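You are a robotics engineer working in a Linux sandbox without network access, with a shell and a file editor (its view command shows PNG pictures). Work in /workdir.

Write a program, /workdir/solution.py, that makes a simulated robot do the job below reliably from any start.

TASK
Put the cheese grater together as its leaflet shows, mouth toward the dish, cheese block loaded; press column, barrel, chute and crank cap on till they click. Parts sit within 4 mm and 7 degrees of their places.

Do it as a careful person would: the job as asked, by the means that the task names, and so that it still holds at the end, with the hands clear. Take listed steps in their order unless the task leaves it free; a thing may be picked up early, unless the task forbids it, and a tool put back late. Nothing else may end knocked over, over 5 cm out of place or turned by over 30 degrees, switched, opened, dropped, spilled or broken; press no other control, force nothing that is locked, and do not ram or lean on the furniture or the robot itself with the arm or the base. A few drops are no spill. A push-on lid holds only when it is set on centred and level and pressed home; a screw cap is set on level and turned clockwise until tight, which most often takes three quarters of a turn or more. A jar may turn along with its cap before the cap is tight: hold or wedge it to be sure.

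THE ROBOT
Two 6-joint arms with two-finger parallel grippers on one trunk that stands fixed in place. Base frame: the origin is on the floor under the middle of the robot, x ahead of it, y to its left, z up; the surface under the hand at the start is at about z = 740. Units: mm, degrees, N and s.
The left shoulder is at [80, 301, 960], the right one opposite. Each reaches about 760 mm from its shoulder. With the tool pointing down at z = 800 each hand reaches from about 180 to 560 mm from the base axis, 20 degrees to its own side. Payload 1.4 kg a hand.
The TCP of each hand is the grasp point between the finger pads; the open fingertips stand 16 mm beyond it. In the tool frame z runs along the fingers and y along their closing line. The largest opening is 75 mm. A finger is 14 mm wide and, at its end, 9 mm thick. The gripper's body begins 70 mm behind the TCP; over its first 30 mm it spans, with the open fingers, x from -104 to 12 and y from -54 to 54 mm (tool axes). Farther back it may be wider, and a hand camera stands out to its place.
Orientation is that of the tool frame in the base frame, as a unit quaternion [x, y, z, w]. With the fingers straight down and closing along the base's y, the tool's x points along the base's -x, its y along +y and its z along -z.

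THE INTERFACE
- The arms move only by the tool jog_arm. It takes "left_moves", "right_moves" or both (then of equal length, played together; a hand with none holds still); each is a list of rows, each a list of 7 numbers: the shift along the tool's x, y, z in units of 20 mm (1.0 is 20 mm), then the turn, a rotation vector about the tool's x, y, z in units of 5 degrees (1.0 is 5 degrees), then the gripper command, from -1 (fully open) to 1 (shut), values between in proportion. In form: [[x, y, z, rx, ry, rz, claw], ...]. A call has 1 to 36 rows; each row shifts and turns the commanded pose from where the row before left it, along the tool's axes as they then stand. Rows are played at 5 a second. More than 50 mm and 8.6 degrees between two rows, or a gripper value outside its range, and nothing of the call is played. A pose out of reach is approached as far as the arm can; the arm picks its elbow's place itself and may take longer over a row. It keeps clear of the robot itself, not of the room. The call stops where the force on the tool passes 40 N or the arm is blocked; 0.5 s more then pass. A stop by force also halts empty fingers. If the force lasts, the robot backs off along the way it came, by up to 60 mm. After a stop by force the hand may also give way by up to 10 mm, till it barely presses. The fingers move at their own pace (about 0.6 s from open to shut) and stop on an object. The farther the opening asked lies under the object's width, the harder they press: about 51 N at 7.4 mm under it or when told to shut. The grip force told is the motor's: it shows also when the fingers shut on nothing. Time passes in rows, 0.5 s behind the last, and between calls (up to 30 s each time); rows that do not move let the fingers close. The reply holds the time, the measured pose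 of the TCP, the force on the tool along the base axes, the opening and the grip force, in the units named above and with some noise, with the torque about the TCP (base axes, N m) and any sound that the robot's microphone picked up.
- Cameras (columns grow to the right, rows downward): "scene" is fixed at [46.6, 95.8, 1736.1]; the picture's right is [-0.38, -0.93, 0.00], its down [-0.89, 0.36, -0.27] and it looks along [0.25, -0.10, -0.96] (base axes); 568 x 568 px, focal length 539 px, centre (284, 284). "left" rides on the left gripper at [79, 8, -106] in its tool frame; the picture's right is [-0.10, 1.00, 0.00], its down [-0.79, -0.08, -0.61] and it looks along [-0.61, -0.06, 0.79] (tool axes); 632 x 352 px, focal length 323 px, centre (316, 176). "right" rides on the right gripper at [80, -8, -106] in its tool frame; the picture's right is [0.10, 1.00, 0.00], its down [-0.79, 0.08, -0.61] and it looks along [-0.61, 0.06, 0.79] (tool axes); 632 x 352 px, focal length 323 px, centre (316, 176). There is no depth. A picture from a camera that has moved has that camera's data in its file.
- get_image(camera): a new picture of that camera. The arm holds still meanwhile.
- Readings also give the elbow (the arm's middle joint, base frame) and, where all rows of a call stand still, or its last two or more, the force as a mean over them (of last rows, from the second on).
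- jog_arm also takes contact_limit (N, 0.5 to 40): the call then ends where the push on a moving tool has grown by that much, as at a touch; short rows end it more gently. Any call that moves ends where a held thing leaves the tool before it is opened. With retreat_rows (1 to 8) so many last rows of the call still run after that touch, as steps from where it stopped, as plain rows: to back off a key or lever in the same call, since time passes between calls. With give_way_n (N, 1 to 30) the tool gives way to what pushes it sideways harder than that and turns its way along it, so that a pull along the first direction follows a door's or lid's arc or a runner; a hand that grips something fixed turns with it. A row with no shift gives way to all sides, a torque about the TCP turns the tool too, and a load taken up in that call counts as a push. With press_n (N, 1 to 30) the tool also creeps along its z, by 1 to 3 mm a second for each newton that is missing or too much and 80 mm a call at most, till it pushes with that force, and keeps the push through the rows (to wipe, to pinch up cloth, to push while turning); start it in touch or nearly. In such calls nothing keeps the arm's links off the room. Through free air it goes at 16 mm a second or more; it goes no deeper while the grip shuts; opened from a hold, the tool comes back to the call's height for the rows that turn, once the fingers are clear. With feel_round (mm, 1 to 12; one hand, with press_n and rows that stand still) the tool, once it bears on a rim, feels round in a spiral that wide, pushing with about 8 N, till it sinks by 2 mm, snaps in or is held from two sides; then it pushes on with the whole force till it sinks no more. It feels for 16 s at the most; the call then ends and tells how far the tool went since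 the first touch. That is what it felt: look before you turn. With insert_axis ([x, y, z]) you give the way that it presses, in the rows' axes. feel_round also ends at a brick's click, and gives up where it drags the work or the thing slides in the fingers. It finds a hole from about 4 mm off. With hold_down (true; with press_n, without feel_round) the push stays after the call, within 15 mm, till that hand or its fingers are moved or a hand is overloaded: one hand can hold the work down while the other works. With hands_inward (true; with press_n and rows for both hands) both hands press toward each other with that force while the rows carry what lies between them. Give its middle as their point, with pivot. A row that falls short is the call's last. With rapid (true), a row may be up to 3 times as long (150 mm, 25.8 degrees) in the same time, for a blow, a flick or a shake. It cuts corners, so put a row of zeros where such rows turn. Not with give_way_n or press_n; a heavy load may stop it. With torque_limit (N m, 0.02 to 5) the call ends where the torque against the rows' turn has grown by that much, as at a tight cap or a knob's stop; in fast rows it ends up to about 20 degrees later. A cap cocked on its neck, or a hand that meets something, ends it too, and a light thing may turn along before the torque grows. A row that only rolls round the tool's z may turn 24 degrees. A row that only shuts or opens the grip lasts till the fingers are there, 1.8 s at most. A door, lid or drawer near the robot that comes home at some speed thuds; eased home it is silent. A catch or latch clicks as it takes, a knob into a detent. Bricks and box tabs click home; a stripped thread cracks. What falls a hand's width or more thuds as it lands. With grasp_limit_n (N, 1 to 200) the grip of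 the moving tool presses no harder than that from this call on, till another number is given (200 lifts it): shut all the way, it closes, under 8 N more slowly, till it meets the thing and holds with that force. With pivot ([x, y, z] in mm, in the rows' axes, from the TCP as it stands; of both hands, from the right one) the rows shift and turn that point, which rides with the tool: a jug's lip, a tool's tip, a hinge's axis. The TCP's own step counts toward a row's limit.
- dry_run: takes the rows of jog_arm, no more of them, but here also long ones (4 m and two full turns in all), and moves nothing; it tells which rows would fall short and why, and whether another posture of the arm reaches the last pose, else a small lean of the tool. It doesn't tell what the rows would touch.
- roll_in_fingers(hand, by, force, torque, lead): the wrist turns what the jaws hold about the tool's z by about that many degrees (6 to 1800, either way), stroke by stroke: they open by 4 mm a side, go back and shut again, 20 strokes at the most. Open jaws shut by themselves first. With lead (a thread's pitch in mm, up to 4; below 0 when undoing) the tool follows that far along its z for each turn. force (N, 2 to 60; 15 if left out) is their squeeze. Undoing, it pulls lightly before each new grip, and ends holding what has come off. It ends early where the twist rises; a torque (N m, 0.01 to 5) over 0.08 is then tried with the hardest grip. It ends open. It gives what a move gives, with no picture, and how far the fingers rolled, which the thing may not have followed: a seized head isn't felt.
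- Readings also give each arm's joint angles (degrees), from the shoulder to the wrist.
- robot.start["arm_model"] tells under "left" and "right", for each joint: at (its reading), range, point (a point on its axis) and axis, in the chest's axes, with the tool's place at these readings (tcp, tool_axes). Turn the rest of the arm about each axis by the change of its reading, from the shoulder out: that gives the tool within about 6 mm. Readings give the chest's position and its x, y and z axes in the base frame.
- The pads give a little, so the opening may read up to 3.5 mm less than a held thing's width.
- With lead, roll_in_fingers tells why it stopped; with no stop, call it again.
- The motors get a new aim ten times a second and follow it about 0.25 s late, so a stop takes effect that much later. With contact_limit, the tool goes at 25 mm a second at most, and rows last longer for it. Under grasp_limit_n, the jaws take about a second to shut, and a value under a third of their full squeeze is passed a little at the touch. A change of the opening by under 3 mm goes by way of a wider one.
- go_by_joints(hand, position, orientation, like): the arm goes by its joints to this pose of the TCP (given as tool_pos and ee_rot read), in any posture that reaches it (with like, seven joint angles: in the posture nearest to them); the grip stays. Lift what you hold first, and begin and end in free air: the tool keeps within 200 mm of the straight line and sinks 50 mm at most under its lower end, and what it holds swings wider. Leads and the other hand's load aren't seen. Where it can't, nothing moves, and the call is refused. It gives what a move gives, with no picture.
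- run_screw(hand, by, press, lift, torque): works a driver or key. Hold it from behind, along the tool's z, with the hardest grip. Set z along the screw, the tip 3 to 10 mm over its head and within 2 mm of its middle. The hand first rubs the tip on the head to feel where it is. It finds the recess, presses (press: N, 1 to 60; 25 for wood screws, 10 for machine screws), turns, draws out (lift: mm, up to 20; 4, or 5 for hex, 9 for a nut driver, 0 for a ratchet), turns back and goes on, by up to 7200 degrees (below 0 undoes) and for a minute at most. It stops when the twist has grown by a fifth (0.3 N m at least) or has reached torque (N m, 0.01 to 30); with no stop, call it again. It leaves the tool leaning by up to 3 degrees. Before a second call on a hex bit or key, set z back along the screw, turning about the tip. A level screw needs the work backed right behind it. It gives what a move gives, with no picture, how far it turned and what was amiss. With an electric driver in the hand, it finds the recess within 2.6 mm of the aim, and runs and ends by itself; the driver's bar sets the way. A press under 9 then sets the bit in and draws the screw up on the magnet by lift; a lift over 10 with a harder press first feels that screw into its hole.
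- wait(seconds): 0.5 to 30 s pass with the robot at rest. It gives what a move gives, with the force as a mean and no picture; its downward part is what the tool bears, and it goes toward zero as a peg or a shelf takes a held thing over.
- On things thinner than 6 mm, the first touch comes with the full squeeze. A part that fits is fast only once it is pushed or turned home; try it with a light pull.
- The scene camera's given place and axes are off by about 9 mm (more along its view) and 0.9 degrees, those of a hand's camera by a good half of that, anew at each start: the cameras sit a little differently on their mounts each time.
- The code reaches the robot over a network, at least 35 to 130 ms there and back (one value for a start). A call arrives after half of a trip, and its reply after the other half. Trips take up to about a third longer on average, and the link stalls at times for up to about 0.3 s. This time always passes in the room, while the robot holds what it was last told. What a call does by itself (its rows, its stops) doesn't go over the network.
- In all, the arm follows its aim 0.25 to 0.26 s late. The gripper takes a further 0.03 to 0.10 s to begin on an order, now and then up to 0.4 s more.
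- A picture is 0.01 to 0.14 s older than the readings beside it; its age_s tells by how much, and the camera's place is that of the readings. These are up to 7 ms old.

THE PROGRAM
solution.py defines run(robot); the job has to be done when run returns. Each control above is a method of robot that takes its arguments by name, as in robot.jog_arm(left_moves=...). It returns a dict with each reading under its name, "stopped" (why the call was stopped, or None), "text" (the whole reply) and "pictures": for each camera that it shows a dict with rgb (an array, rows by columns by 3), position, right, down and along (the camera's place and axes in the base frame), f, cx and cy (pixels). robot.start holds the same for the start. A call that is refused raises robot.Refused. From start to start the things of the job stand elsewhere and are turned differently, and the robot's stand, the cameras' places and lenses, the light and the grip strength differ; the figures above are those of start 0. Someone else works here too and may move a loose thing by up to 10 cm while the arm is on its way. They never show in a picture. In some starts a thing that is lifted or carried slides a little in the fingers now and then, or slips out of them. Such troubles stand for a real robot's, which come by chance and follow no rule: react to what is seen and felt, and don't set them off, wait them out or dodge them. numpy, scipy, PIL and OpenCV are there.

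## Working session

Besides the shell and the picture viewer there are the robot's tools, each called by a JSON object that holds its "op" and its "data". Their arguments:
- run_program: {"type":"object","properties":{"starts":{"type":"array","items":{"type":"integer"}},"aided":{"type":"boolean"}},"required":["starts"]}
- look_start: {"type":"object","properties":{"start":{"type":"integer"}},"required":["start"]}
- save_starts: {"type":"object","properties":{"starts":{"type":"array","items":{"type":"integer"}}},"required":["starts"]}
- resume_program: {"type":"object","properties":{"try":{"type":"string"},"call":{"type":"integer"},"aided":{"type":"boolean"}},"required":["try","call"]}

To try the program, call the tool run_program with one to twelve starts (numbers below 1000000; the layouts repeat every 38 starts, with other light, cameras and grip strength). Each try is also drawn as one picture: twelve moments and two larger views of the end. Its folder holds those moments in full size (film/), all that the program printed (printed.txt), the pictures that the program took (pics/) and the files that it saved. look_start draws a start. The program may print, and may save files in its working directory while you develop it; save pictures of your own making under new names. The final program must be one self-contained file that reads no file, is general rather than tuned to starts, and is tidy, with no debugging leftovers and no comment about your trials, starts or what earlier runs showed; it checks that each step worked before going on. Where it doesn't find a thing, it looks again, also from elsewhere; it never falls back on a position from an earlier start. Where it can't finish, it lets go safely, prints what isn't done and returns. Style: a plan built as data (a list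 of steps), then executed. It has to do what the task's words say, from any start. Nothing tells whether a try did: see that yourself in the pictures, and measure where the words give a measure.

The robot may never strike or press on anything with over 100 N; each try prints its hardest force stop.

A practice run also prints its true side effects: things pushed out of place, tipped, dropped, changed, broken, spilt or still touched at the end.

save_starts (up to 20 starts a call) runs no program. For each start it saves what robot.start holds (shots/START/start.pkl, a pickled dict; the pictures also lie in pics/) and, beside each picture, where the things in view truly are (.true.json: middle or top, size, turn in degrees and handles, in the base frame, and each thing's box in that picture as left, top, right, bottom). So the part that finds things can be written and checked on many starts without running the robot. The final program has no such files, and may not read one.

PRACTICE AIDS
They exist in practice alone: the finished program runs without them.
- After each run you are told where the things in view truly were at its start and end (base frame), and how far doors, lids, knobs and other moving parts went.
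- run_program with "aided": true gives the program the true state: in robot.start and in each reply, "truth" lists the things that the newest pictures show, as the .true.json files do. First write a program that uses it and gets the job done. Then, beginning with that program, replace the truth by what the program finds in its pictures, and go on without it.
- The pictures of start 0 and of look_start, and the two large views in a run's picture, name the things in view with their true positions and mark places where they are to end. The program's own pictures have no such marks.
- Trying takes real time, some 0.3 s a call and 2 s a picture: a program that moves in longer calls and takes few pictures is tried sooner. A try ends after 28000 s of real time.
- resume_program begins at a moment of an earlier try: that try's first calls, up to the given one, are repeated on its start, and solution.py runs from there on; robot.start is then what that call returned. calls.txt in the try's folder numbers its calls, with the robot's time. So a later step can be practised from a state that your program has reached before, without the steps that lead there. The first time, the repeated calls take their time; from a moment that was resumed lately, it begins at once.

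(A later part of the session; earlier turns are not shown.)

```bash
cd /workdir && cat src/d_view.py src/e_belief.py
```

```text
# ---------------------------------------------------------------- pictures

OPPONENT = np.array([[0.33, 0.34, 0.33], [0.7, 0.0, -0.7], [0.6, -1.0, 0.4]], np.float32)


def grown(mask, pixels):
    return cv2.dilate(mask, cv2.getStructuringElement(cv2.MORPH_ELLIPSE, (2 * pixels + 1,) * 2))


class View:
    """One picture, its edge strengths, and what stands between the camera and the scene."""

    def __init__(self, rgb, f, centre):
        self.rgb, self.f, self.centre = np.ascontiguousarray(rgb), f, np.asarray(centre, float)
        self.size = np.array(rgb.shape[1::-1])
        smooth = cv2.GaussianBlur(self.rgb.astype(np.float32), (0, 0), 0.7)
        colour = smooth @ OPPONENT.T
        dx, dy = (cv2.Scharr(colour, cv2.CV_32F, *order) / 32 for order in ((1, 0), (0, 1)))
        light = cv2.GaussianBlur(smooth.max(2), (0, 0), 3) + 40
        self.tensor = np.dstack([(dx * dx).sum(2), (dx * dy).sum(2), (dy * dy).sum(2)]) / light[..., None] ** 2
        self.blocked = np.pad(np.zeros(self.size[::-1] - 2, np.uint8), 1, constant_values=1)
        self.colours, self.screens = self.sort_colours(np.log(smooth + 8)), []

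    @staticmethod
    def sort_colours(logs):
        """Each pixel's colour, judged against the table's wood."""
        tints = np.dstack([logs[..., 0] - logs[..., 1], logs[..., 1] - logs[..., 2], logs[..., 1]])
        wood, some = np.array([0.25, 0.30, 4.9]), tints[::4, ::4].reshape(-1, 3)
        for width in (0.13, 0.09):
            alike = some[np.all(np.abs(some - wood) < (width, width, 0.8), 1)]
            if len(alike) > 400:
                wood = np.median(alike, 0)
        red, yellow, light = np.moveaxis(tints - wood, -1, 0)
        warmth = red + yellow
        tests = [red - 0.6 * yellow > 0.27, yellow > 0.22, warmth < -0.64,
                 (light < -0.9) | (light < -0.42) & (warmth < -0.22), warmth < -0.16]
        return np.select(tests, [RED, YELLOW, BLUE, DARK, PALE], WOOD).astype(np.uint8)

    def shrunk(self, times):
        def shrink(image):
            return cv2.resize(image, None, fx=1 / times, fy=1 / times, interpolation=cv2.INTER_AREA)
        small = View(shrink(self.rgb), self.f / times, (self.centre + 0.5) / times - 0.5)
        small.blocked = shrink(self.blocked * 255)
        return small

    def silhouette(self, placed):
        mask = np.zeros_like(self.blocked)
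        for shape, seen_at in placed:
            for corners, _ in shape.solids:
                points = apply(seen_at, corners)
                pixels = np.rint(self.project(points[points[:, 2] > 10])).astype(np.int32)
                if len(pixels) > 2:
                    cv2.fillConvexPoly(mask, cv2.convexHull(pixels), 1)
        return mask

    @staticmethod
    def at(image, pixels):
        u, v = (np.clip(pixels[..., k] + 0.5, 0, image.shape[1 - k] - 1).astype(np.intp) for k in (0, 1))
        return image[v, u]

    def block_fingers(self, tool_at, gap):
        """Leaves out the hand's own fingers and body."""
        outline = np.vstack([[[12, 26, -70], [9, 23, -60]], FINGER_BACK[::-1], FINGER_TIP[::-1], FINGER_EDGE, [[-95, 0, -70]]])
        plate = np.array([[12, 66, -70], [-104, 66, -70], [-104, -66, -70], [12, -66, -70]])
        for points in (*both_fingers(outline, gap), plate):
            cv2.fillPoly(self.blocked, [np.rint(self.project(apply(tool_at, points))).astype(np.int32)], 1)
        self.blocked = grown(self.blocked, 4)

    def project(self, points):
        scale = self.f / np.maximum(points[..., 2], 1.0)
        return np.stack([points[..., 0] * scale + self.centre[0], points[..., 1] * scale + self.centre[1]], -1)

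    def ray(self, pixels):
        flat = (np.asarray(pixels, float) - self.centre) / self.f
        return np.concatenate([flat, np.ones(flat.shape[:-1] + (1,))], -1)

    def free(self, pixels):
        return self.at(self.blocked, pixels) == 0

    def edginess(self, points, sighting):
        """How many of a sighting's edges lie on edges of the picture, for each set of places of its points."""
        pixels = self.project(points)
        strength = self.strength(pixels, sighting.normals) ** 2
        return (strength / (strength + 0.03 ** 2) * self.free(pixels)) @ np.where(sighting.outline, 1.0, 0.5)

    def strength(self, pixels, normals):
        """How sharply the colour changes along the normals, less the change across them."""
        at = pixels.astype(np.float32)
        g = cv2.remap(self.tensor, at[..., 0], at[..., 1], cv2.INTER_LINEAR)
        nx, ny = normals[..., 0], normals[..., 1]
        along = g[..., 0] * nx * nx + 2 * g[..., 1] * nx * ny + g[..., 2] * ny * ny
        return np.sqrt(np.maximum(along - 2.5 * (g[..., 0] + g[..., 2] - along), 0))


class Screen:
    """The balls of the other arm, in a camera's frame: they hide what lies behind them."""

    def __init__(self, balls):
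        balls = balls[(balls[:, 3] > 0) & (balls[:, 2] > 0.5 * balls[:, 3] + 15)]
        self.centres, self.radii = balls[:, :3], 1.15 * balls[:, 3]
        self.solids = [(c + r * unit(np.cross(c, spokes(10))), None) for c, r in zip(self.centres, self.radii)]

    def hides(self, _eye, points):
        along = unit(points) @ self.centres.T
        return np.any((along < norm(points, axis=1)[:, None]) & (np.sum(self.centres ** 2, 1) - along ** 2 < self.radii ** 2), 1)


class Sighting:
    """The edges of one shape in one picture, each with the picture's edges that lie near it."""

    def __init__(self, view, shape, seen_at, others=(), reach=6, most=400, whole=False):
        self.view = view
        eye = inv(seen_at)[:3, 3]
        points, tangents, outward, facing, outline = shape.edges(eye)
        there = apply(seen_at, points)
        pixels = view.project(there)
        along = view.project(there + tangents @ seen_at[:3, :3].T) - pixels
        index = np.flatnonzero(facing & (there[:, 2] > 20) & (norm(along, axis=1) * there[:, 2] > 0.3 * view.f))
        index = index[~shape.hides(eye, points[index] + outward[index])]
        possible = max(len(index), 1)
        index = index[whole | view.free(pixels[index])]
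        for other, other_at in others:
            back = inv(other_at)
            index = index[~other.hides(back[:3, 3], apply(back, there[index] + outward[index] @ seen_at[:3, :3].T))]
        self.share = len(index) / possible
        index = index[::len(index) // most + 1]
        self.points, self.outline = points[index], outline[index]
        self.origins = pixels[index]
        self.normals = unit(along[index]) @ np.array([[0, 1], [-1, 0]])
        self.offsets = self.peaks = np.zeros((len(index), 1))
        if len(index) and reach:
            self.search(reach)

    def search(self, reach):
        steps = np.arange(-reach - 1, reach + 1.01, 0.75)
        pixels = self.origins[:, None] + steps[:, None] * self.normals[:, None]
        s = self.view.strength(pixels, self.normals[:, None])
        low, mid, high = s[:, :-2], s[:, 1:-1], s[:, 2:]
        peak = (mid > low) & (mid >= high) & self.view.free(pixels[:, 1:-1])
        self.offsets = steps[1:-1] + 0.375 * np.clip((high - low) / np.maximum(2 * mid - low - high, 1e-9), -1, 1)
        self.peaks = peak * mid ** 2 / (mid ** 2 + 0.022 ** 2)

    def misses(self, seen_at):
        there = apply(seen_at, self.points)
        return there, self.offsets - np.sum((self.view.project(there) - self.origins) * self.normals, 1)[:, None]

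    def equations(self, seen_at, blur):
        """Per edge point: the rate of its picture place by a step of the shape, its miss, and its weight."""
        there, miss = self.misses(seen_at)
        likely = self.peaks * np.exp(-0.5 * (miss / blur) ** 2)
        total = likely.sum(1)
        weight = np.where(self.outline, 1.0, 0.6) * total / (total + 0.25)
        flat = there[:, :2] / there[:, 2:]
        push = np.c_[self.normals, -np.sum(self.normals * flat, 1)] * self.view.f / there[:, 2:] @ seen_at[:3, :3]
        return np.c_[push, np.radians(np.cross(self.points, push))], (likely * miss).sum(1) / (total + 1e-9), weight

    def support(self, seen_at):
        """The share of the visible edges that the picture bears out."""
        if not len(self.points):
            return 0.0
        hit = (self.peaks * np.exp(-0.5 * (self.misses(seen_at)[1] / 1.1) ** 2)).max(1)
        return np.average(hit, weights=np.where(self.outline, 1.0, 0.4))


class Match:
    """A shape's pose in a picture, fitted to the edges from a first guess."""

    STAGES = ((6, 2.5), (4, 1.3), (3, 0.8))

    def __init__(self, view, shape, expected, doubt, guess, others):
        self.seen_at, prior = guess, inv(doubt)
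        for reach, blur in self.STAGES:
            self.sighting = Sighting(view, shape, self.seen_at, others, reach)
            for _ in range(4):
                rates, miss, weight = self.sighting.equations(self.seen_at, blur)
                weighted = rates.T * weight / (3 * blur ** 2)
                self.information, self.pull = weighted @ rates, weighted @ miss
                off = to_step(inv(expected) @ self.seen_at)
                step = np.linalg.solve(prior + self.information, self.pull - prior @ off)
                self.seen_at = self.seen_at @ from_step(step)
                self.pull = self.pull - self.information @ step
        self.count = len(self.sighting.points)
        self.support = self.sighting.support(self.seen_at)
        self.surprise = off @ prior @ off
        self.merit = self.count * (self.support - 0.3) - self.surprise

    def evidence(self):
        """Information and pull, less what the shape's own small errors leave open."""
        ray = inv(self.seen_at)[:3, 3]
        errors = block_diag(0.12 ** 2 * np.eye(3) + 0.004 ** 2 * np.outer(ray, ray), 0.15 ** 2 * np.eye(3))
        damping = inv(np.eye(6) + self.information @ errors)
        return damping @ self.information, damping @ self.pull


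def guesses(view, shape, expected, doubt, others, count=3):
    """The poses that the edges favour, on a grid along the directions of most doubt, each with its merit."""
    sighting = Sighting(view, shape, expected, others, reach=0, most=90)
    if len(sighting.points) < 10:
        return []
    root = np.linalg.cholesky(doubt)
    _, spreads, axes = np.linalg.svd(sighting.equations(expected, 1.0)[0] @ root / np.sqrt(len(sighting.points)), False)
    spacing = max(1.5, (np.prod(6 * spreads[:4] + 1) / 6000) ** (1 / 3))
    ranges = [np.arange(-(3 * s // spacing), 3 * s // spacing + 1) * spacing / s for s in spreads[:4] + 1e-9]
    sigmas = grid(*ranges)
    sigmas = sigmas[norm(sigmas, axis=1) < 3.5]
    poses = expected @ from_step(sigmas @ axes[:4] @ root.T)
    merits = view.edginess(apply(poses, sighting.points), sighting) - 0.5 * np.sum(sigmas ** 2, 1)
    found = []
    while len(found) < count and merits.max() > -np.inf:
        best = merits.argmax()
        found.append((merits[best], poses[best]))
        merits[norm((sigmas - sigmas[best]) * spreads[:4], axis=1) < 4] = -np.inf
    return found


def best_match(view, shape, expected, doubt, others):
    found = guesses(view, shape, expected, doubt, others)
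    matches = [Match(view, shape, expected, doubt, guess, others) for merit, guess in found if merit >= 0.8 * found[0][0]]
    return max(matches, key=lambda match: match.merit, default=None)


def colours_fit(view, part, seen_at, others):
    """The shares of the part's own colours inside its outline, of its main colour round it, and of wood round it."""
    inside = view.silhouette([(part.shape, seen_at)])
    free = (view.blocked == 0) & (view.silhouette(others) == 0)
    within = view.colours[free & (grown(1 - inside, 2) == 0)]
    around = view.colours[free & (grown(inside, 6) > grown(inside, 2))]
    if min(len(within), len(around)) < 20:
        return 1.0, 0.0, 1.0
    return np.isin(within, part.colours).mean(), np.mean(around == part.colours[0]), np.mean(around == WOOD)


def on_level(view, camera, pixels, height):
    """Where the rays through these pixels meet a level plane."""
    rays = view.ray(pixels) @ camera[:3, :3].T
    return camera[:3, 3] + rays * (height - camera[2, 3]) / np.minimum(rays[:, 2:], -1e-3)


def candidates(view, camera, part, rest, others, allowed):
    """Poses on the table, best first, where the part's mark has its colour and its edges are borne out."""
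    *mark, radius = part.mark if rest is HERE else np.multiply(part.mark, (1, 1, 0.6, 0.5))
    mark, seen = apply(rest, mark), inv(camera)
    scale = view.f / max(camera[2, 3] - TABLE, 140)
    times = int(np.clip(np.rint(part.shape.radius * scale / 36), 1, 3))
    small = view.shrunk(times)
    coloured = (view.colours == part.colours[0]) & (view.silhouette(others) == 0) & (view.blocked == 0)
    pixels = grid(*(np.arange(0, size, 1.5 * times) for size in view.size))
    pixels = pixels[view.at(cv2.blur(coloured.astype(np.float32), (int(3 * radius * scale) + 3,) * 2), pixels) > 0.12]
    spots = on_level(view, camera, pixels, TABLE + mark[2])
    ring = apply(spin(Z, np.arange(0, 360, 30)), X)
    spots = spots[allowed(spots)]
    spots = spots[view.at(coloured, view.project(apply(seen, spots[:, None] + radius * ring))).mean(1) > 0.55]
    around = view.project(apply(seen, spots[:, None] - Z * mark[2] + (part.shape.radius + 6) * ring))
    spots = spots[(view.at(view.colours, around) == WOOD).mean(1) > 0.35]
    found = []
    while len(spots):
        near = norm(spots - spots[0], axis=1) < 50 * times
        group, spots, tries = spots[near], spots[~near], []
        middle = group.mean(0)
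        for yaw in np.arange(0, part.period if rest is HERE else 360, 7.5):
            there = pose(middle) @ spin(Z, yaw) @ pose(-mark) @ rest
            sighting = Sighting(small, part.shape, seen @ there, reach=0, most=60, whole=True)
            places = apply(seen @ there, sighting.points) + ((group - middle) @ seen[:3, :3].T)[:, None]
            merits = small.edginess(places, sighting) / (len(sighting.points) + 1)
            tries.append((merits.max(), pose(group[merits.argmax()] - middle) @ there))
        found += sorted(tries, key=lambda entry: -entry[0])[:4]
    return [there for merit, there in sorted(found, key=lambda entry: -entry[0])[:7] if merit > 0.35]
# ---------------------------------------------------------------- what the robot believes

def spread(*deviations):
    return np.diag(np.square(deviations, dtype=float))


class Belief:
    """A Kalman filter over the errors of the arms, the cameras' mounts and the poses of the things."""

    def __init__(self):
        self.members, self.cov = [], np.zeros((0, 0))

    def enrol(self, member, spreads):
        self.members.append(member)
        self.cov = block_diag(self.cov, spread(*spreads))
        return slice(len(self.cov) - len(spreads), len(self.cov))

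    def dismiss(self, member):
        """Takes out the member that was enrolled last."""
        self.members.remove(member)
        self.cov = self.cov[:member.slot.start, :member.slot.start]

    def forget(self, slot, doubt, kept=0.0):
        """Keeps only a share of what is known of these entries, and adds doubt."""
        self.cov[slot] *= kept
        self.cov[:, slot] *= kept
        self.cov[slot, slot] += doubt

    def relation(self, viewer, body):
        """The pose of a body in the viewer's frame, and its rates by the entries of the filter."""
        seen_at = inv(viewer.world()) @ body.world()
        return seen_at, body.rates() - adjoint(inv(seen_at)) @ viewer.rates()

    def doubt(self, viewer, body):
        seen_at, rates = self.relation(viewer, body)
        return seen_at, rates @ self.cov @ rates.T

    def learn(self, viewer, body, seen_at, information, pull=np.zeros(6)):
        change = np.zeros(len(self.cov))
        for _ in range(3):
            expected, rates = self.relation(viewer, body)
            link = self.cov @ rates.T
            gain = link @ inv(np.eye(6) + information @ rates @ link)
            step = gain @ (pull + information @ (to_step(inv(expected) @ seen_at) + rates @ change)) - change
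            for member in self.members:
                member.nudge(step[member.slot])
            change += step
        self.cov -= gain @ information @ link.T
        self.cov = (self.cov + self.cov.T) / 2


class Body:
    """A thing with an uncertain pose: on the table, or borne by a hand or by another thing."""

    def __init__(self, belief):
        self.belief, self.bearer, self.local = belief, None, None
        self.slot = belief.enrol(self, np.ones(6))

    def put(self, bearer, local, doubt):
        self.bearer, self.local = bearer, local
        self.belief.forget(self.slot, doubt)

    def world(self):
        return self.bearer.world() @ self.local if self.bearer else self.local

    def rates(self):
        rates = adjoint(inv(self.local)) @ self.bearer.rates() if self.bearer else np.zeros((6, len(self.belief.cov)))
        rates[:, self.slot] += np.eye(6)
        return rates

    def nudge(self, step):
        if self.local is not None:
            self.local = self.local @ from_step(step)


class Part(Body):
    def __init__(self, belief, name, shape):
        super().__init__(belief)
        self.name, self.shape = name, shape
        self.colours, self.mark, self.period, self.support = LOOKS[name]
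        self.sightings = self.misses = 0
        self.rests, self.last_place = [HERE], None

    def lose(self, toppled=False):
        """Gives up its pose; from now on it may be found lying, if it has toppled."""
        if self.known():
            self.last_place = self.world()[:2, 3]
        self.bearer = self.local = None
        if toppled:
            self.rests = [HERE] + [self.shape.resting(pose(rotation=turning(turn))) for turn in TOPPLES.get(self.name, [])]

    def roll(self, degrees):
        """Turns the frame of a round part about its axis."""
        self.local = self.local @ spin(Z, degrees)
        into = adjoint(spin(Z, -degrees))
        self.belief.cov[self.slot] = into @ self.belief.cov[self.slot]
        self.belief.cov[:, self.slot] = self.belief.cov[:, self.slot] @ into.T

    def known(self):
        return self.local is not None and (not isinstance(self.bearer, Part) or self.bearer.known())

    def lay(self, there, distance, angle):
        """Puts it on the table, with doubt about its place and its turn."""
        into = adjoint(pose(rotation=there[:3, :3].T))
        tilt = 0.1 if there[2, 2] > 0.99 else 1.0
        self.put(None, there, into @ spread(distance, distance, 0.5 * tilt + 0.05, tilt, tilt, angle) @ into.T)


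class Linkage:
    """Where a TCP truly is: the joints' readings, with the arm's stand, zeros, sag and play put right."""

    STAND, ZEROS, SAG, PLAY = (slice(k, k + 6) for k in (0, 6, 12, 18))
    USUAL = np.r_[0, 0, -1, 0, -0.65, 0, np.zeros(6), 0, 0.045, 0.03, 0.37, 0.22, 0, np.zeros(6)]
    SPREADS = np.array([[10, 5, 3, 0.4, 0.6, 0.3], [0.6, 0.7, 0.7, 2.5, 2, 2.2],
                        [0.01, 0.05, 0.05, 0.22, 0.22, 0.01], [0.1, 0.1, 0.1, 0.2, 0.2, 0.2]]).ravel()
    LINK_WEIGHTS = ((1, (0, 0, 132), 14.4), (2, (-30, 0, 122), 9.6), (3, (0, 0, 37), 4.6), (5, (0, 0, 56), 9.8))

    def __init__(self, belief, side):
        self.belief, self.side = belief, side
        self.errors, self.q, self.load = self.USUAL.copy(), np.zeros(6), np.zeros(6)
        self.slot = belief.enrol(self, self.SPREADS)
        self.nudge(0)

    def nudge(self, step):
        self.errors += step
        self.stand = pose(shoulder(self.side)) @ from_step(self.errors[self.STAND]) @ pose(-shoulder(self.side))
        self.frames = self.frames_at(self.q)

    def moved_to(self, q):
        kept = np.exp(-np.abs(q - self.q).max() / 8)
        self.errors[self.PLAY] *= kept
        doubt = spread(*self.SPREADS[self.PLAY]) * (1 - kept ** 2)
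        self.belief.forget(slice(self.slot.stop - 6, self.slot.stop), doubt, kept)
        self.q, self.load = q, self.load_at(q)
        self.nudge(0)

    def load_at(self, q):
        """The torque of the arm's own weight about each joint, N m."""
        frames = np.array(linkage(self.side, q))
        axes = np.einsum("kij,kj->ki", frames[:6, :3, :3], joint_axes(self.side))
        torques = np.zeros(6)
        for link, middle, weight in self.LINK_WEIGHTS:
            levers = apply(frames[link], middle) - frames[:link + 1, :3, 3]
            torques[:link + 1] += np.sum(np.cross(Z, levers) * axes[:link + 1], 1) * weight / 1000
        return torques

    def bend(self, load):
        return self.errors[self.ZEROS] + self.errors[self.SAG] * load + self.errors[self.PLAY]

    def frames_at(self, q):
        return [self.stand @ frame for frame in linkage(self.side, q + self.bend(self.load))]

    def joints_at(self, T):
        """About what the joints read when the TCP truly is at T."""
        return joints_for(self.side, inv(self.stand) @ T) - self.bend(self.load)

    def reading_at(self, T):
        """What the TCP reads when it truly is at T."""
        q = self.joints_at(T)
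        return linkage(self.side, q + self.bend(self.load) - self.bend(self.load_at(q)))[-1]

    def world(self):
        return self.frames[-1]

    def rates(self):
        into = inv(self.world())
        joints = np.array([adjoint(into @ frame)[:, 3:] @ axis for frame, axis in zip(self.frames, joint_axes(self.side))]).T
        rates = np.zeros((6, len(self.belief.cov)))
        rates[:, self.slot] = np.c_[adjoint(into @ pose(shoulder(self.side))), joints, joints * self.load, joints]
        return rates
```

```bash
cd /workdir && cat src/f_scene.py src/g_space.py src/h_grasps.py
```

```text
# ---------------------------------------------------------------- the scene

ROLLS = np.arange(-45, 45, 2.0)


class Scene:
    """Keeps track of the parts in the pictures of the hands' cameras."""

    def __init__(self):
        self.belief = Belief()
        shapes = catalogue()
        self.parts = {name: Part(self.belief, name, shapes[name]) for name in LOOKS}
        self.square = shapes["square"]

    def known(self):
        return [part for part in self.parts.values() if part.known()]

    def study(self, view, camera, seek=()):
        """Brings the belief up to date with one picture; gives the matches of the parts that it shows."""
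        def others(part):
            seen = inv(camera.world())
            return [(other.shape, seen @ other.world()) for other in self.known() if other is not part] + view.screens

        def extent(part):
            return len(Sighting(view, part.shape, inv(camera.world()) @ part.world(), reach=0).points)

        matches = {}
        for part in sorted(filter(extent, self.known()), key=extent, reverse=True):
            match = best_match(view, part.shape, *self.belief.doubt(camera, part), others(part))
            if match is None or match.count < (12 if part.bearer else 20):
                continue
            coloured = colours_fit(view, part, match.seen_at, others(part))[0] > 0.6
            if coloured and match.support > part.support - 0.1 and match.surprise < 30:
                self.belief.learn(camera, part, match.seen_at, *match.evidence())
                part.sightings, part.misses, matches[part.name] = part.sightings + 1, 0, match
            elif match.sighting.share > 0.6:
                part.misses += 1
                if part.bearer is None and (part.misses > 1 or part.sightings < 2 or not coloured):
                    part.lose()
        for part in self.parts.values():
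            if part.local is None or part.name in seek:
                to_beat = matches[part.name].support + 0.04 if part.name in matches else 0
                match = self.find(view, camera, part, others(part), to_beat)
                if match:
                    matches[part.name] = match
        return matches

    def square_scores(self, view, camera):
        """How well a picture bears out the edges of the drum's square, at each of ROLLS."""
        seen = inv(camera.world())
        others = [(part.shape, seen @ part.world()) for part in self.known()]
        nudges = np.c_[grid((-0.4, 0, 0.4), (-0.4, 0, 0.4)), np.zeros(9)]
        scores = np.zeros(len(ROLLS))
        for k, seen_at in enumerate(seen @ self.parts["drum"].world() @ spin(Z, ROLLS)):
            sighting = Sighting(view, self.square, seen_at, others, reach=0)
            if len(sighting.points) < 15:
                return 0 * scores
            strength = view.strength(view.project(apply(seen_at, sighting.points) + nudges[:, None]), sighting.normals)
            scores[k] = (strength / (strength + 0.04)).mean(1).max()
        return scores - np.median(scores)

    def find(self, view, camera, part, others, to_beat):
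        """Searches the whole picture for a part that is on the table."""
        def allowed(spots):
            return spots[:, 1] < -120 if part.name == "hopper" else spots[:, 1] > -300

        trial, best = Part(self.belief, part.name, part.shape), None
        for there in (there for rest in part.rests for there in candidates(view, camera.world(), part, rest, others, allowed)):
            trial.lay(there, 5, 6)
            expected, doubt = self.belief.doubt(camera, trial)
            match = Match(view, part.shape, expected, doubt, expected, others)
            own, alike, wood = colours_fit(view, part, match.seen_at, others)
            sound = match.sighting.share > 0.65 and match.support > part.support and own > 0.7 and alike < 0.35 and wood > 0.3
            DEBUG(part.name, there, match, own, alike, wood, sound)  # dev
            if sound and (best is None or match.support > best[0].support):
                best = match, there
        self.belief.dismiss(trial)
        if best and best[0].support > to_beat:
            match, there = best
            part.lay(there, 10, 10)
            self.belief.learn(camera, part, match.seen_at, *match.evidence())
            part.sightings, part.misses = 1, 0
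            return match
# ---------------------------------------------------------------- free space
# The arm and the hand are sets of balls (x, y, z, radius).

OPEN = 75.0
LINK_BALLS = {
    1: [(0, 0, z, 48) for z in (60, 130, 200)],
    2: [(0, 0, 0, 62)] + [(-60, 0, z, 44) for z in (20, 70, 120, 170, 220)],
    3: [(0, 0, 0, 48), (0, 0, 40, 42), (0, 0, 74, 42), (-50, 0, 74, 42)],
}
PALM_BALLS = np.array([(x, y, -85, 20) for x in (-89, -60, -31, -3) for y in (-45, -15, 15, 45)]
                      + [(-44, 0, z, 38) for z in (-115, -145)] + [(-84, 0, -120, 22)]
                      + [(x, 0, -113, 15) for x in (10, 35, 60)] + [(85, 0, -114, 25)], float)
FINGER_BALLS = np.array([(x, radius, z, radius)
                         for z, radius, far in ((11.5, 4.5, -7), (5, 4.5, -14), (-2, 4.5, -20), (-10, 5, -25), (-20, 6, -31),
                                                (-31, 8, -38), (-44, 11, -48), (-60, 13, -72))
                         for x in np.linspace(7.5 - radius, far + radius, int((7.5 - far) / radius / 1.6) + 1)])


def finger_balls(gap):
    return np.vstack([(FINGER_BALLS + (0, gap / 2, 0, 0)) * (1, side, 1, 1) for side in (1, -1)])


def carried(T, balls):
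    balls = np.asarray(balls, float)
    centres = apply(T, balls[:, :3])
    return np.concatenate([centres, np.broadcast_to(balls[:, 3:], centres.shape[:-1] + (1,))], -1)


def arm_balls(frames, extra):
    """The balls of the links, of the palm and of what else rides with the tool."""
    links = [carried(frames[link], balls) for link, balls in LINK_BALLS.items()]
    return np.concatenate(links + [carried(frames[-1], np.vstack([PALM_BALLS, extra]))], -2)


class Room:
    """The table and what stands round it. Until they are seen, the wall and the leaflet are taken to be near."""

    def __init__(self):
        self.wall, self.leaflet, self.mill = 420.0, 580.0, -180.0
        self.borders = {BLUE: np.zeros((0, 3)), PALE: np.zeros((0, 3))}

    def study(self, view, camera):
        """Measures where the table's wood meets the blue wall and the white leaflet."""
        colours = np.where(view.blocked | view.silhouette(view.screens), -1, view.colours.astype(int))
        wood = cv2.morphologyEx(np.uint8(colours == WOOD), cv2.MORPH_OPEN, np.ones((9, 9)))
        if camera[2, 3] < TABLE + 250:
            return
        for colour in self.borders:
            _, labels, sizes, _ = cv2.connectedComponentsWithStats(np.uint8(colours == colour))
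            large = np.uint8((sizes[labels, cv2.CC_STAT_AREA] > 5000) & (labels > 0))
            points = on_level(view, camera, np.argwhere(wood & grown(large, 5))[:, ::-1], TABLE)
            x, y, _ = points.T
            chosen = (y > 350) & (x > 250) & (x < 700) if colour == BLUE else (x > 540) & (np.abs(y - 50) < 180)
            self.borders[colour] = np.vstack([self.borders[colour], points[chosen]])
        if len(self.borders[BLUE]) > 300:
            self.wall = np.median(self.borders[BLUE][:, 1])
        if len(self.borders[PALE]) > 600:
            self.leaflet = np.percentile(self.borders[PALE][:, 0], 30)

    def distance(self, points):
        x, y, z = np.moveaxis(points, -1, 0)
        ramp = (self.leaflet - x) * 0.89 + (z - TABLE) * 0.45
        return np.min([self.wall - 6 - y, np.maximum(ramp - 6, z - TABLE - 275), np.maximum(y - self.mill, z - TABLE - 105),
                       np.maximum(x - 172, z - 880), np.hypot(x, y) - 70], 0)


class Space:
    """Tells how far sets of balls keep from the room, from some parts and from other balls."""

    FAR = 30.0

    def __init__(self, room, placed, balls=None):
        self.room, self.balls = room, balls
        self.placed = [(shape, inv(there), apply(there, shape.middle)) for shape, there in placed]

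    def clearance(self, balls, table=True):
        flat = balls.reshape(-1, 4)
        centres, radii = flat[:, :3], flat[:, 3]
        gaps = np.minimum(self.room.distance(centres), centres[:, 2] - TABLE if table else np.inf) - radii
        for shape, into, middle in self.placed:
            near = np.flatnonzero(cdist([middle], centres)[0] < 1.4 * shape.radius + radii + self.FAR)
            gaps[near] = np.minimum(gaps[near], shape.distance(apply(into, centres[near])) - radii[near])
        if self.balls is not None:
            big = self.balls[self.balls[:, 3] > 7]
            gaps = np.minimum(gaps, (cdist(centres, big[:, :3]) - big[:, 3]).min(1) - radii - 12)
        return np.minimum(gaps.reshape(balls.shape[:-1]).min(-1), self.FAR)


def joint_line(a, b, degrees):
    return np.linspace(a, b, int(np.abs((b - a) * (1.5, 1.5, 1.2, 0.8, 0.6, 0.5)).max() / degrees) + 2)


def find_route(clearance, start, goal, rng):
    """Joint angles to pass through, found by growing a tree from either end; `clearance` rates arrays of them."""
    ends = clearance(np.array([start, goal]))

    def free(a, b):
        line = joint_line(a, b, 1.5)
        wanted = [end - 2 + 2.5 * np.abs(line - q).max(1) for end, q in zip(ends, (start, goal))]
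        return np.all(clearance(line) > np.minimum(np.min(wanted, 0), 18))

    trees, route = [[[start]], [[goal]]], [start, goal] if free(start, goal) else None
    for attempt in range(900):
        if route:
            break
        aim = start + (goal - start) * rng.uniform(-0.1, 1.1) + rng.normal(size=6) * (10 + attempt / 15) * (0.6, 1, 1, 1, 1, 1)
        aim = np.clip(aim - (0, 10, 0, 0, 0, 0), LOWEST + (5, 5, 30, 5, 15, 5), HIGHEST - (5, 5, 5, 5, 15, 5))
        reached = []
        for tree in trees:
            branch = min(tree, key=lambda branch: norm(branch[-1] - aim))
            near = branch[-1] + (aim - branch[-1]) * min(1, 12 / norm(aim - branch[-1]))
            if free(branch[-1], near):
                reached += [branch + [aim]] * int(free(near, aim))
                tree.append(branch + [aim if reached and reached[-1][0] is branch[0] else near])
        if len(reached) == 2:
            route = reached[0] + reached[1][-2::-1]
    if route is None:
        return None
    route = [q for a, b in zip(route, route[1:]) for q in np.linspace(a, b, 5)[:-1]] + [goal]
    for _ in range(60):
        i, j = sorted(rng.integers(len(route), size=2))
        if j > i + 1 and free(route[i], route[j]):
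            del route[i + 1:j]
    return route
# ---------------------------------------------------------------- grasps

HOVER = 55.0


@dataclass
class Grip:
    """Fingers round `point`, closing along `across`, with the point `depth` beyond the TCP."""
    point: tuple
    across: np.ndarray
    width: float
    depth: float = 0.0
    cost: float = 0.0


GRIPS = {
    "foot": [Grip((45, 0, 25), axis, 22, 12) for axis in (X, Y)],
    "dish": [Grip(tuple(31.4 * out + 24 * Z), 0.957 * out - 0.29 * Z, 4, 10) for out in spokes(12)],
    "column": [Grip((0, 0, z), axis, 34, 0, cost) for axis in (X, Y) for z, cost in ((38, 0), (22, 2))],
    "barrel": [Grip((4, 0, 52), Y, 59), Grip((4, 0, 80), Y, 33.8, 11, 6)],
    "drum": [Grip((0, 0, z), axis, width, depth) for axis in (X, Y) for z, width, depth in ((52, 50, 0), (5, 54.4, 8))],
    "flange": [Grip((0, 0, -9), Y, 47, 9)],
    "crank": [Grip((-25.2, 0, 7.5), Y, 22, 12)] + [Grip((26.2, 0, 27), out, 20, 10, 8) for out in spokes(16)[:8]],
    "cap": [Grip((0, 0, 8.5), out, 20.2, 12) for out in spokes(20)[:10]],
    "chute": [Grip((0, 0, 28), Y, 40.8), Grip((0, 0, 28), X, 47)],
    "cheese": [Grip((0, 0, z), axis, width, 10) for z in (6, 30) for axis, width in ((Y, 23.8), (X, 29.8))],
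    "pusher": [Grip((0, 0, 54), Y, 37.6, 4), Grip((0, 0, 54), X, 43.6, 4), Grip((0, 0, 28), Y, 26.2, 8), Grip((0, 0, 28), X, 31.6, 8)],
}
TILTS = {"crank": (0, 15, 23, 30, 37, 44, 50), "cap": (0, 15, 23, 30, 37, 44, 136), "foot": (0, 15, 30),
         "drum": (10, 30, 42, 54, 60, 90, 105, 120, 135, 150)}
USUAL_TILTS = (*range(0, 181, 15), 22, 37, 52)


class Grasps:
    """Every way of holding one part: the tool's poses in the part's frame."""

    def __init__(self, name, shape):
        rows = []
        for grip in GRIPS[name]:
            for across in (grip.across, -grip.across):
                down = unit(across * across[2] - Z)
                frame = pose(grip.point, np.c_[np.cross(across, down), across, down])
                for tilt in np.unique(np.outer((1, -1), TILTS.get(name, USUAL_TILTS)) % 360):
                    rows.append((frame @ spin(Y, tilt) @ shift(z=-grip.depth), grip.width, grip.cost))
        poses, widths, costs = map(np.array, zip(*rows))
        fits = shape.distance(apply(poses, PALM_BALLS[:, :3])) > PALM_BALLS[:, 3]
        fits = fits.all(1)
        if name != "dish":
            balls = np.array([carried(T, finger_balls(width)) for T, width in zip(poses, widths)])
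            fits &= (shape.distance(balls[..., :3]) > balls[..., 3] - 1).all(1)
        else:
            fits &= poses[:, 2, 2] < -0.7
        self.poses, self.widths, self.costs = poses[fits], widths[fits], costs[fits]
        self.gaps = np.minimum(self.widths + 14, OPEN)
        self.fingers = np.array([np.vstack([finger_balls(gap), finger_balls(width)]) for gap, width in zip(self.gaps, self.widths)])

    def rate(self, hand, space, places, away):
        """How well the hand can hold the part at each of its places with each grasp, and come and go along `away`."""
        tools = places[:, None] @ self.poses
        scores = np.full(tools.shape[:2], -np.inf)
        at, grasp = np.nonzero((apply(tools, PALM_BALLS[:, :3])[..., 2] > TABLE + PALM_BALLS[:, 3]).all(-1))
        if len(at):
            tools = tools[at, grasp]
            joints = hand.joints_at(np.stack([tools, pose(away) @ tools, tools @ shift(z=-HOVER)]))
            ease = leeway(joints).min(0)
            at, grasp, tools, joints, ease = at[ease > 4], grasp[ease > 4], tools[ease > 4], joints[:, ease > 4], ease[ease > 4]
        if len(at):
            fingers = self.fingers[grasp]
            tips = space.clearance(np.concatenate([apply(tools, fingers[..., :3]), fingers[..., 3:]], -1))
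            body = space.clearance(arm_balls(hand.frames_at(joints), np.zeros((0, 4)))).min(0)
            score = np.minimum(ease, 18) + np.minimum(tips, 6) + 0.7 * np.minimum(body, 18) - self.costs[grasp]
            score += 3 * np.minimum(body - 2, 0) + 8 * np.minimum(tips - 1, 0)
            scores[at, grasp] = np.where((tips > 0) & (body > -3), score, -np.inf)
        return scores
```

```bash
cd /workdir && cat src/i_driver.py src/j_cell.py
```

```text
# ---------------------------------------------------------------- moving the arms

class Setback(Exception):
    """Something did not go as planned; the step may be tried again."""


class Hand(Linkage):
    """One arm. Each joint trails its aim by `lag` degrees: by its friction, and by what it pushes.

    `haven` is a pose in free air to which the hand can go straight back."""

    FRICTION = np.array([0.08, 0.16, 0.15, 0.6, 0.55, 0.5])
    STIFFNESS = np.array([6, 6, 6, 0.45, 0.45, 0.45])

    def __init__(self, belief, name, start):
        super().__init__(belief, SIDES[name])
        self.name, self.claw, self.lag = name, -1.0, np.zeros(6)
        self.held, self.move, self.grip = None, None, 0.0
        self.read(start)
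        self.haven = self.world()
        picture = start["pictures"][name]
        given = pose(picture["position"], Rotation.from_matrix(np.c_[picture["right"], picture["down"], picture["along"]]).as_matrix())
        self.camera = Body(belief)
        self.camera.put(self, inv(self.reading) @ given, spread(3, 3, 7, 0.3, 0.3, 0.3))

    def read(self, reply):
        self.reading = pose(reply[self.name + "_tool_pos"], Rotation.from_quat(reply[self.name + "_ee_rot"]).as_matrix())
        self.angles = np.delete(reply[self.name + "_joint angles"], 2)
        self.gap = max(reply[self.name + "_finger_gap"], 0.0)
        self.force = np.array(reply[self.name + "_contact_force"])
        q = joints_for(self.side, self.reading)
        self.moved_to(q if np.isfinite(q).all() else self.angles)

    def load_balls(self):
        """The balls of the fingers and of what they hold."""
        load = [carried(self.held.local, self.held.shape.balls)] if self.held else []
        return np.vstack([finger_balls(self.gap), *load])

    def balls(self):
        return arm_balls(self.frames, self.load_balls())

    def idle_lag(self, turns=0.0):
        return np.clip(self.lag + turns, -self.FRICTION, self.FRICTION)

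    def turns_for(self, target, point, force=np.zeros(3)):
        """How the aims must change for a point of the tool to reach its place in a true pose, and to push there.

        A wrist joint is not turned back for a trifle: the big joints make up for it."""
        here = apply(self.world(), point)
        levers = np.array([np.cross(T[:3, :3] @ axis, here - T[:3, 3]) for T, axis in zip(self.frames, joint_axes(self.side))]).T
        turns = self.joints_at(target) - self.joints_at(self.world())
        if not np.isfinite(turns).all():
            raise Setback(f"the {self.name} hand does not reach there")
        turns[3:] *= ((turns * self.lag > 0) | (np.abs(turns) > 0.5))[3:]
        miss = apply(target, point) - apply(self.frames_at(self.q + turns)[-1], point)
        turns[:3] += np.linalg.lstsq(np.radians(levers[:, :3]), miss, rcond=0.06)[0]
        turns += force @ levers / 1000 / self.STIFFNESS
        return np.where(np.abs(turns) > 0.02, turns + self.FRICTION * np.sign(turns), self.idle_lag()) - self.lag


@dataclass
class Track:
    """A hand's straight way to a true pose of its TCP. `point` of the tool is kept on it, and pushes with `push`."""
    hand: Hand
    end: np.ndarray
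    way: np.ndarray
    point: np.ndarray
    push: float = 0.0
    idle: float = 2.5

    def at(self, short):
        return pose(-short * self.way) @ self.end

    def miss(self):
        return apply(self.end, self.point) - apply(self.hand.world(), self.point)

    def short(self):
        return self.miss() @ self.way

    def resistance(self):
        return max(-self.hand.force @ self.way - self.idle, 0)

    def left(self):
        """How far there truly is to go, allowing for the arm's bending."""
        return self.short() + BENDING * self.resistance()

    def turns(self, short):
        return self.hand.turns_for(self.at(short), self.point, self.push * self.way)


class Driver:
    """Plays paths on the robot and keeps the readings up to date."""

    ROW = np.array([20.0, 20, 20, 5, 5, 5])

    def __init__(self, robot, belief):
        self.robot, self.clicks, self.pops = robot, 0, 0
        self.hands = [Hand(belief, name, robot.start) for name in SIDES]

    def other(self, hand):
        return self.hands[hand is self.hands[0]]

    def jog(self, paths, still=1, **options):
        """Takes the aims of each hand's joints through a list of changes, and then stands still for some rows."""
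        rows, angles = {}, {hand: hand.angles for hand in paths}
        for hand, path in paths.items():
            poses = linkage(hand.side, hand.q + hand.lag + np.vstack([np.zeros(6), *path]))[-1]
            steps = [to_step(step) for step in inv(poses[:-1]) @ poses[1:]] + [np.zeros(6)] * still
            rows[hand.name + "_moves"] = [[*map(float, step / self.ROW), hand.claw] for step in steps]
        for first in range(0, len(steps), 36):
            try:
                reply = self.robot.jog_arm(**{name: moves[first:first + 36] for name, moves in rows.items()}, **options)
            except self.robot.Refused as refusal:
                raise Setback(f"a move was refused: {refusal}") from refusal
            for hand in self.hands:
                hand.read(reply)
            heard = " ".join(line for line in reply["text"].splitlines() if line.startswith("heard"))
            self.clicks, self.pops = self.clicks + heard.count("snap"), self.pops + heard.count("pop")
            LOG("jog", self, rows, options, reply)  # dev
            if reply["stopped"]:
                for hand in paths:
                    hand.lag = np.zeros(6)
                raise Setback(f"a move was stopped: {reply['stopped']}")
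        for hand, path in paths.items():
            hand.lag = hand.lag + (path[-1] if len(path) else 0) - (hand.angles - angles[hand])

    def nudge(self, turns):
        """Changes the aims of each hand's joints in a straight line."""
        count = max(int(np.abs(turn * (1.5, 1.5, 1.3, 0.8, 0.7, 0.5)).max() / 2.5) for turn in turns.values()) + 1
        self.jog({hand: np.outer(np.arange(1, count + 1) / count, turn) for hand, turn in turns.items()})

    def set_gap(self, hand, gap, **options):
        claw = float(np.clip(1 - 2 * gap / OPEN, -1, 1))
        if claw != hand.claw:
            hand.claw = claw
            self.jog({hand: []}, still=3, **options)

    def follow(self, hand, route):
        """Goes through joint angles in free air, easing in and out."""
        line = np.vstack([joint_line(a, b, 0.3) for a, b in zip(route, route[1:])])
        readings = linkage(hand.side, line)[-1]
        distances, angles = apart(readings[:-1], readings[1:])
        along = np.r_[0, np.cumsum(np.maximum(distances / (26 if hand.held else 36), angles / 6.5))]
        rows, at = [line[0]], 0.0
        while at < along[-1]:
            at += min(1, 0.35 + 0.5 * at, 0.2 + 0.4 * (along[-1] - at))
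            rows.append(line[min(np.searchsorted(along, at), len(along) - 1)])
        hand.lag = hand.idle_lag()
        self.jog({hand: np.array(rows[1:] or rows) - line[0]})
        for turns in np.diff(rows, axis=0):
            hand.lag = hand.idle_lag(turns)
        hand.haven = hand.world()

    def step_to(self, hand, target, point=np.zeros(3)):
        """One short move through free air to a true pose of the TCP."""
        way = unit(target[:3, 3] - hand.world()[:3, 3])
        hand.lag = hand.idle_lag()
        self.nudge({hand: hand.turns_for(target, point)})
        LOG("step", self, hand, target, point)  # dev
        if hand.force @ way < -15 and (target - hand.world())[:3, 3] @ way > 2.5:
            self.relax(hand)
            raise Setback(f"the {hand.name} hand met something")

    def creep(self, hand, target, pace, point=np.zeros(3)):
        """Goes straight to a true pose in short moves, each of which makes up for the last one's error."""
        start = hand.world()
        step = to_step(inv(start) @ target)
        count = int(max(norm(step[:3]) / pace, norm(step[3:]) / 6)) + 1
        for k in range(1, count + 1):
            self.step_to(hand, start @ from_step(step * k / count), point)

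    def line_up(self, track, short, within, pace):
        """Comes to a place on a track, with the track's point this near to the line."""
        self.creep(track.hand, track.at(short), pace, track.point)
        track.idle += min(track.resistance(), 6)
        for tries in range(8):
            misses = norm(np.cross(track.miss(), track.way)), 0.5 * abs(track.short() - short), 0.5 * apart(track.hand.world(), track.end)[1]
            if max(misses) < within * (1 + 0.1 * tries):
                break
            self.step_to(track.hand, track.at(short), track.point)
        track.hand.lag = track.hand.idle_lag()

    def slide(self, track, short, newtons, pace):
        """Goes on along a track till it is this short of the end, something clicks, or this force gets it no farther."""
        clicks, stalls = self.clicks, 0
        for _ in range(80):
            before = track.short()
            if track.left() < short + 0.3 or self.clicks > clicks or stalls > 1 or track.resistance() > newtons + 2:
                break
            step = np.clip(track.left() - short, 0.8, pace)
            self.nudge({track.hand: track.turns(before - step)})
            LOG("slide", self, track)  # dev
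            if before - track.short() > 0.45 * step:
                track.push, stalls = max(track.push - 1, 0), 0
            else:
                stalls += track.push >= newtons - 2
                track.push = min(1.15 * track.push + 1.5, newtons - 2)

    def relax(self, *hands):
        """Takes the push off."""
        for share in (0.5, 0.7, 1, 1, 1):
            if all(np.all(np.abs(hand.lag) < hand.FRICTION + 0.08) for hand in hands):
                break
            self.nudge({hand: -share * hand.lag for hand in hands})

    def picture(self, hand):
        self.jog({hand: []})
        picture = self.robot.get_image(camera=hand.name)["pictures"][hand.name]
        return View(picture["rgb"], picture["f"], (picture["cx"] - 0.5, picture["cy"] - 0.5))
# ---------------------------------------------------------------- looking and travelling

SURVEY = (("right", 350, -200), ("right", 520, -130), ("right", 560, 50), ("right", 330, 40),
          ("left", 330, 330), ("left", 520, 330), ("left", 600, 200), ("left", 430, 150), ("left", 290, 170))
REST = np.array([0.0, -25, 102, 78, 90, 0])


class Cell(Driver):
    """The robot, with what it knows of its surroundings."""

    def __init__(self, robot):
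        self.scene, self.room, self.rng = Scene(), Room(), np.random.default_rng(0)
        self.parts, self.belief, self.span = self.scene.parts, self.scene.belief, None
        super().__init__(robot, self.belief)

    def space(self, without=(), hand=None):
        """What is to be kept clear of: the room, the parts that are not in a hand, and the arm beside this one."""
        placed = [(part.shape, part.world()) for part in self.scene.known() if part not in without and part.bearer not in self.hands]
        if self.span is None:
            placed.append((CLUTTER, HERE))
        return Space(self.room, placed, self.other(hand).balls() if hand else None)

    def travel(self, hand, goal):
        """Goes through free air to these joint angles."""
        if leeway(goal) < -8:
            raise Setback(f"the {hand.name} hand does not reach there")
        space, extra = self.space(hand=hand), hand.load_balls()
        route = find_route(lambda q: space.clearance(arm_balls(hand.frames_at(q), extra)), hand.q, goal, self.rng)
        if route is None:
            raise Setback(f"no way was found for the {hand.name} arm")
        self.follow(hand, route)

    def go(self, hand, target):
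        self.travel(hand, joints_for(hand.side, hand.reading_at(target)))

    def park(self, hand):
        if np.abs(hand.q - REST).max() > 5:
            self.travel(hand, REST)

    def look(self, hand, seek=()):
        view = self.picture(hand)
        view.block_fingers(inv(hand.camera.local), hand.gap)
        view.screens = [(Screen(carried(inv(hand.camera.world()), self.other(hand).balls())), HERE)]
        matches = self.scene.study(view, hand.camera, seek)
        self.room.study(view, hand.camera.world())
        self.view = view
        LOG("look", self, hand, view, matches)  # dev
        return matches

    def find_fingers(self, hand):
        """Finds how the camera sits on the hand."""
        for gap in (OPEN, 30, 0):
            self.set_gap(hand, gap)
            match = best_match(self.picture(hand), finger_shape(hand.gap), *self.belief.doubt(hand.camera, hand), [])
            LOG("fingers", self, hand, match)  # dev
            if match and match.support > 0.45:
                self.belief.learn(hand.camera, hand, match.seen_at, *match.evidence())

    def viewpoint(self, hand, point, distance, whim, side):
        """The joint angles from which the camera best sees a point from this side, in the upper half of its picture."""
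        heading = np.degrees(np.arctan2(*(point - shoulder(hand.side))[1::-1]))
        yaw, tilt, lean = grid(np.arange(-90, 91, 15), np.arange(-20, 61, 10), (-25, 0, 25)).T
        eye = apply(hand.camera.local, distance * unit((0, -0.22, 1)))
        tools = pose(point) @ spin(Z, heading) @ spin(X, lean) @ spin(Y, -tilt) @ spin(Z, yaw) @ DOWN @ pose(-eye)
        joints = hand.joints_at(tools)
        askew = np.abs(tilt + 5) + np.abs(lean)
        if side is not None:
            askew = 0.2 * askew + 90 * norm(unit((tools @ hand.camera.local)[:, :3, 3] - point) - unit(side), axis=1)
        costs = askew + 0.3 * np.abs(yaw) + whim * self.rng.normal(size=len(yaw))
        usable = np.flatnonzero(leeway(joints) > 6)
        if len(usable):
            balls = arm_balls(hand.frames_at(joints[usable]), hand.load_balls())
            usable = usable[self.space(hand=hand).clearance(balls) > 15]
        return joints[usable[costs[usable].argmin()]] if len(usable) else None

    def look_at(self, hand, point, distance, whim=0, seek=(), side=None):
        joints = self.viewpoint(hand, np.array(point, float), distance, whim, side)
        if joints is None:
            return {}
        self.travel(hand, joints)
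        return self.look(hand, seek)

    def sweep(self, done, whim, seek=()):
        """Looks over the table, hand by hand, till `done` says that it is enough."""
        for name, x, y in SURVEY:
            if done():
                return
            hand = self.hands[name == "right"]
            self.park(self.other(hand))
            self.look_at(hand, np.r_[(x, y) + whim * self.rng.normal(size=2), TABLE], 370 - whim, whim, seek)

    def loose(self):
        return [part for part in self.scene.known() if part.bearer is None and part.name not in ("foot", "hopper")]

    def missing(self):
        return [part for part in self.parts.values()
                if part.name != "hopper" and (part.local is None or part.bearer is None and part.sightings < 2)]

    def parts_found(self):
        return self.span is not None and not self.missing()

    def find_parts(self):
        """Looks till every part has been seen twice: first where it last was, then all over the table."""
        if self.span is None:
            for hand in self.hands:
                self.find_fingers(hand)
            self.sweep(lambda: False, 0)
        for whim in (0, 20, 40):
            for part in self.missing() * 3:
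                place = part.world()[:2, 3] if part.known() else part.last_place
                if part in self.missing() and place is not None:
                    hand = self.hands[int(place[1] < 60)]
                    self.park(self.other(hand))
                    self.look_at(hand, np.r_[place, TABLE], 320, 25)
            self.sweep(lambda: not self.missing(), whim + 10)
            for part in self.missing():
                if part.local is None and (whim or part.last_place is not None):
                    part.lose(toppled=True)
        if self.missing():
            raise Setback("not found: " + ", ".join(part.name for part in self.missing()))
        if self.span is None:
            places = [part.world()[:2, 3] for part in self.loose()]
            self.span = np.min(places, 0), np.max(places, 0)
            if self.parts["hopper"].known():
                self.room.mill = self.parts["hopper"].world()[1, 3] - 85


CLUTTER = Shape()
CLUTTER.prism([(300, 500, 0), (300, 500, 105)], standing(500, 0, 0))
CLUTTER.done()
```

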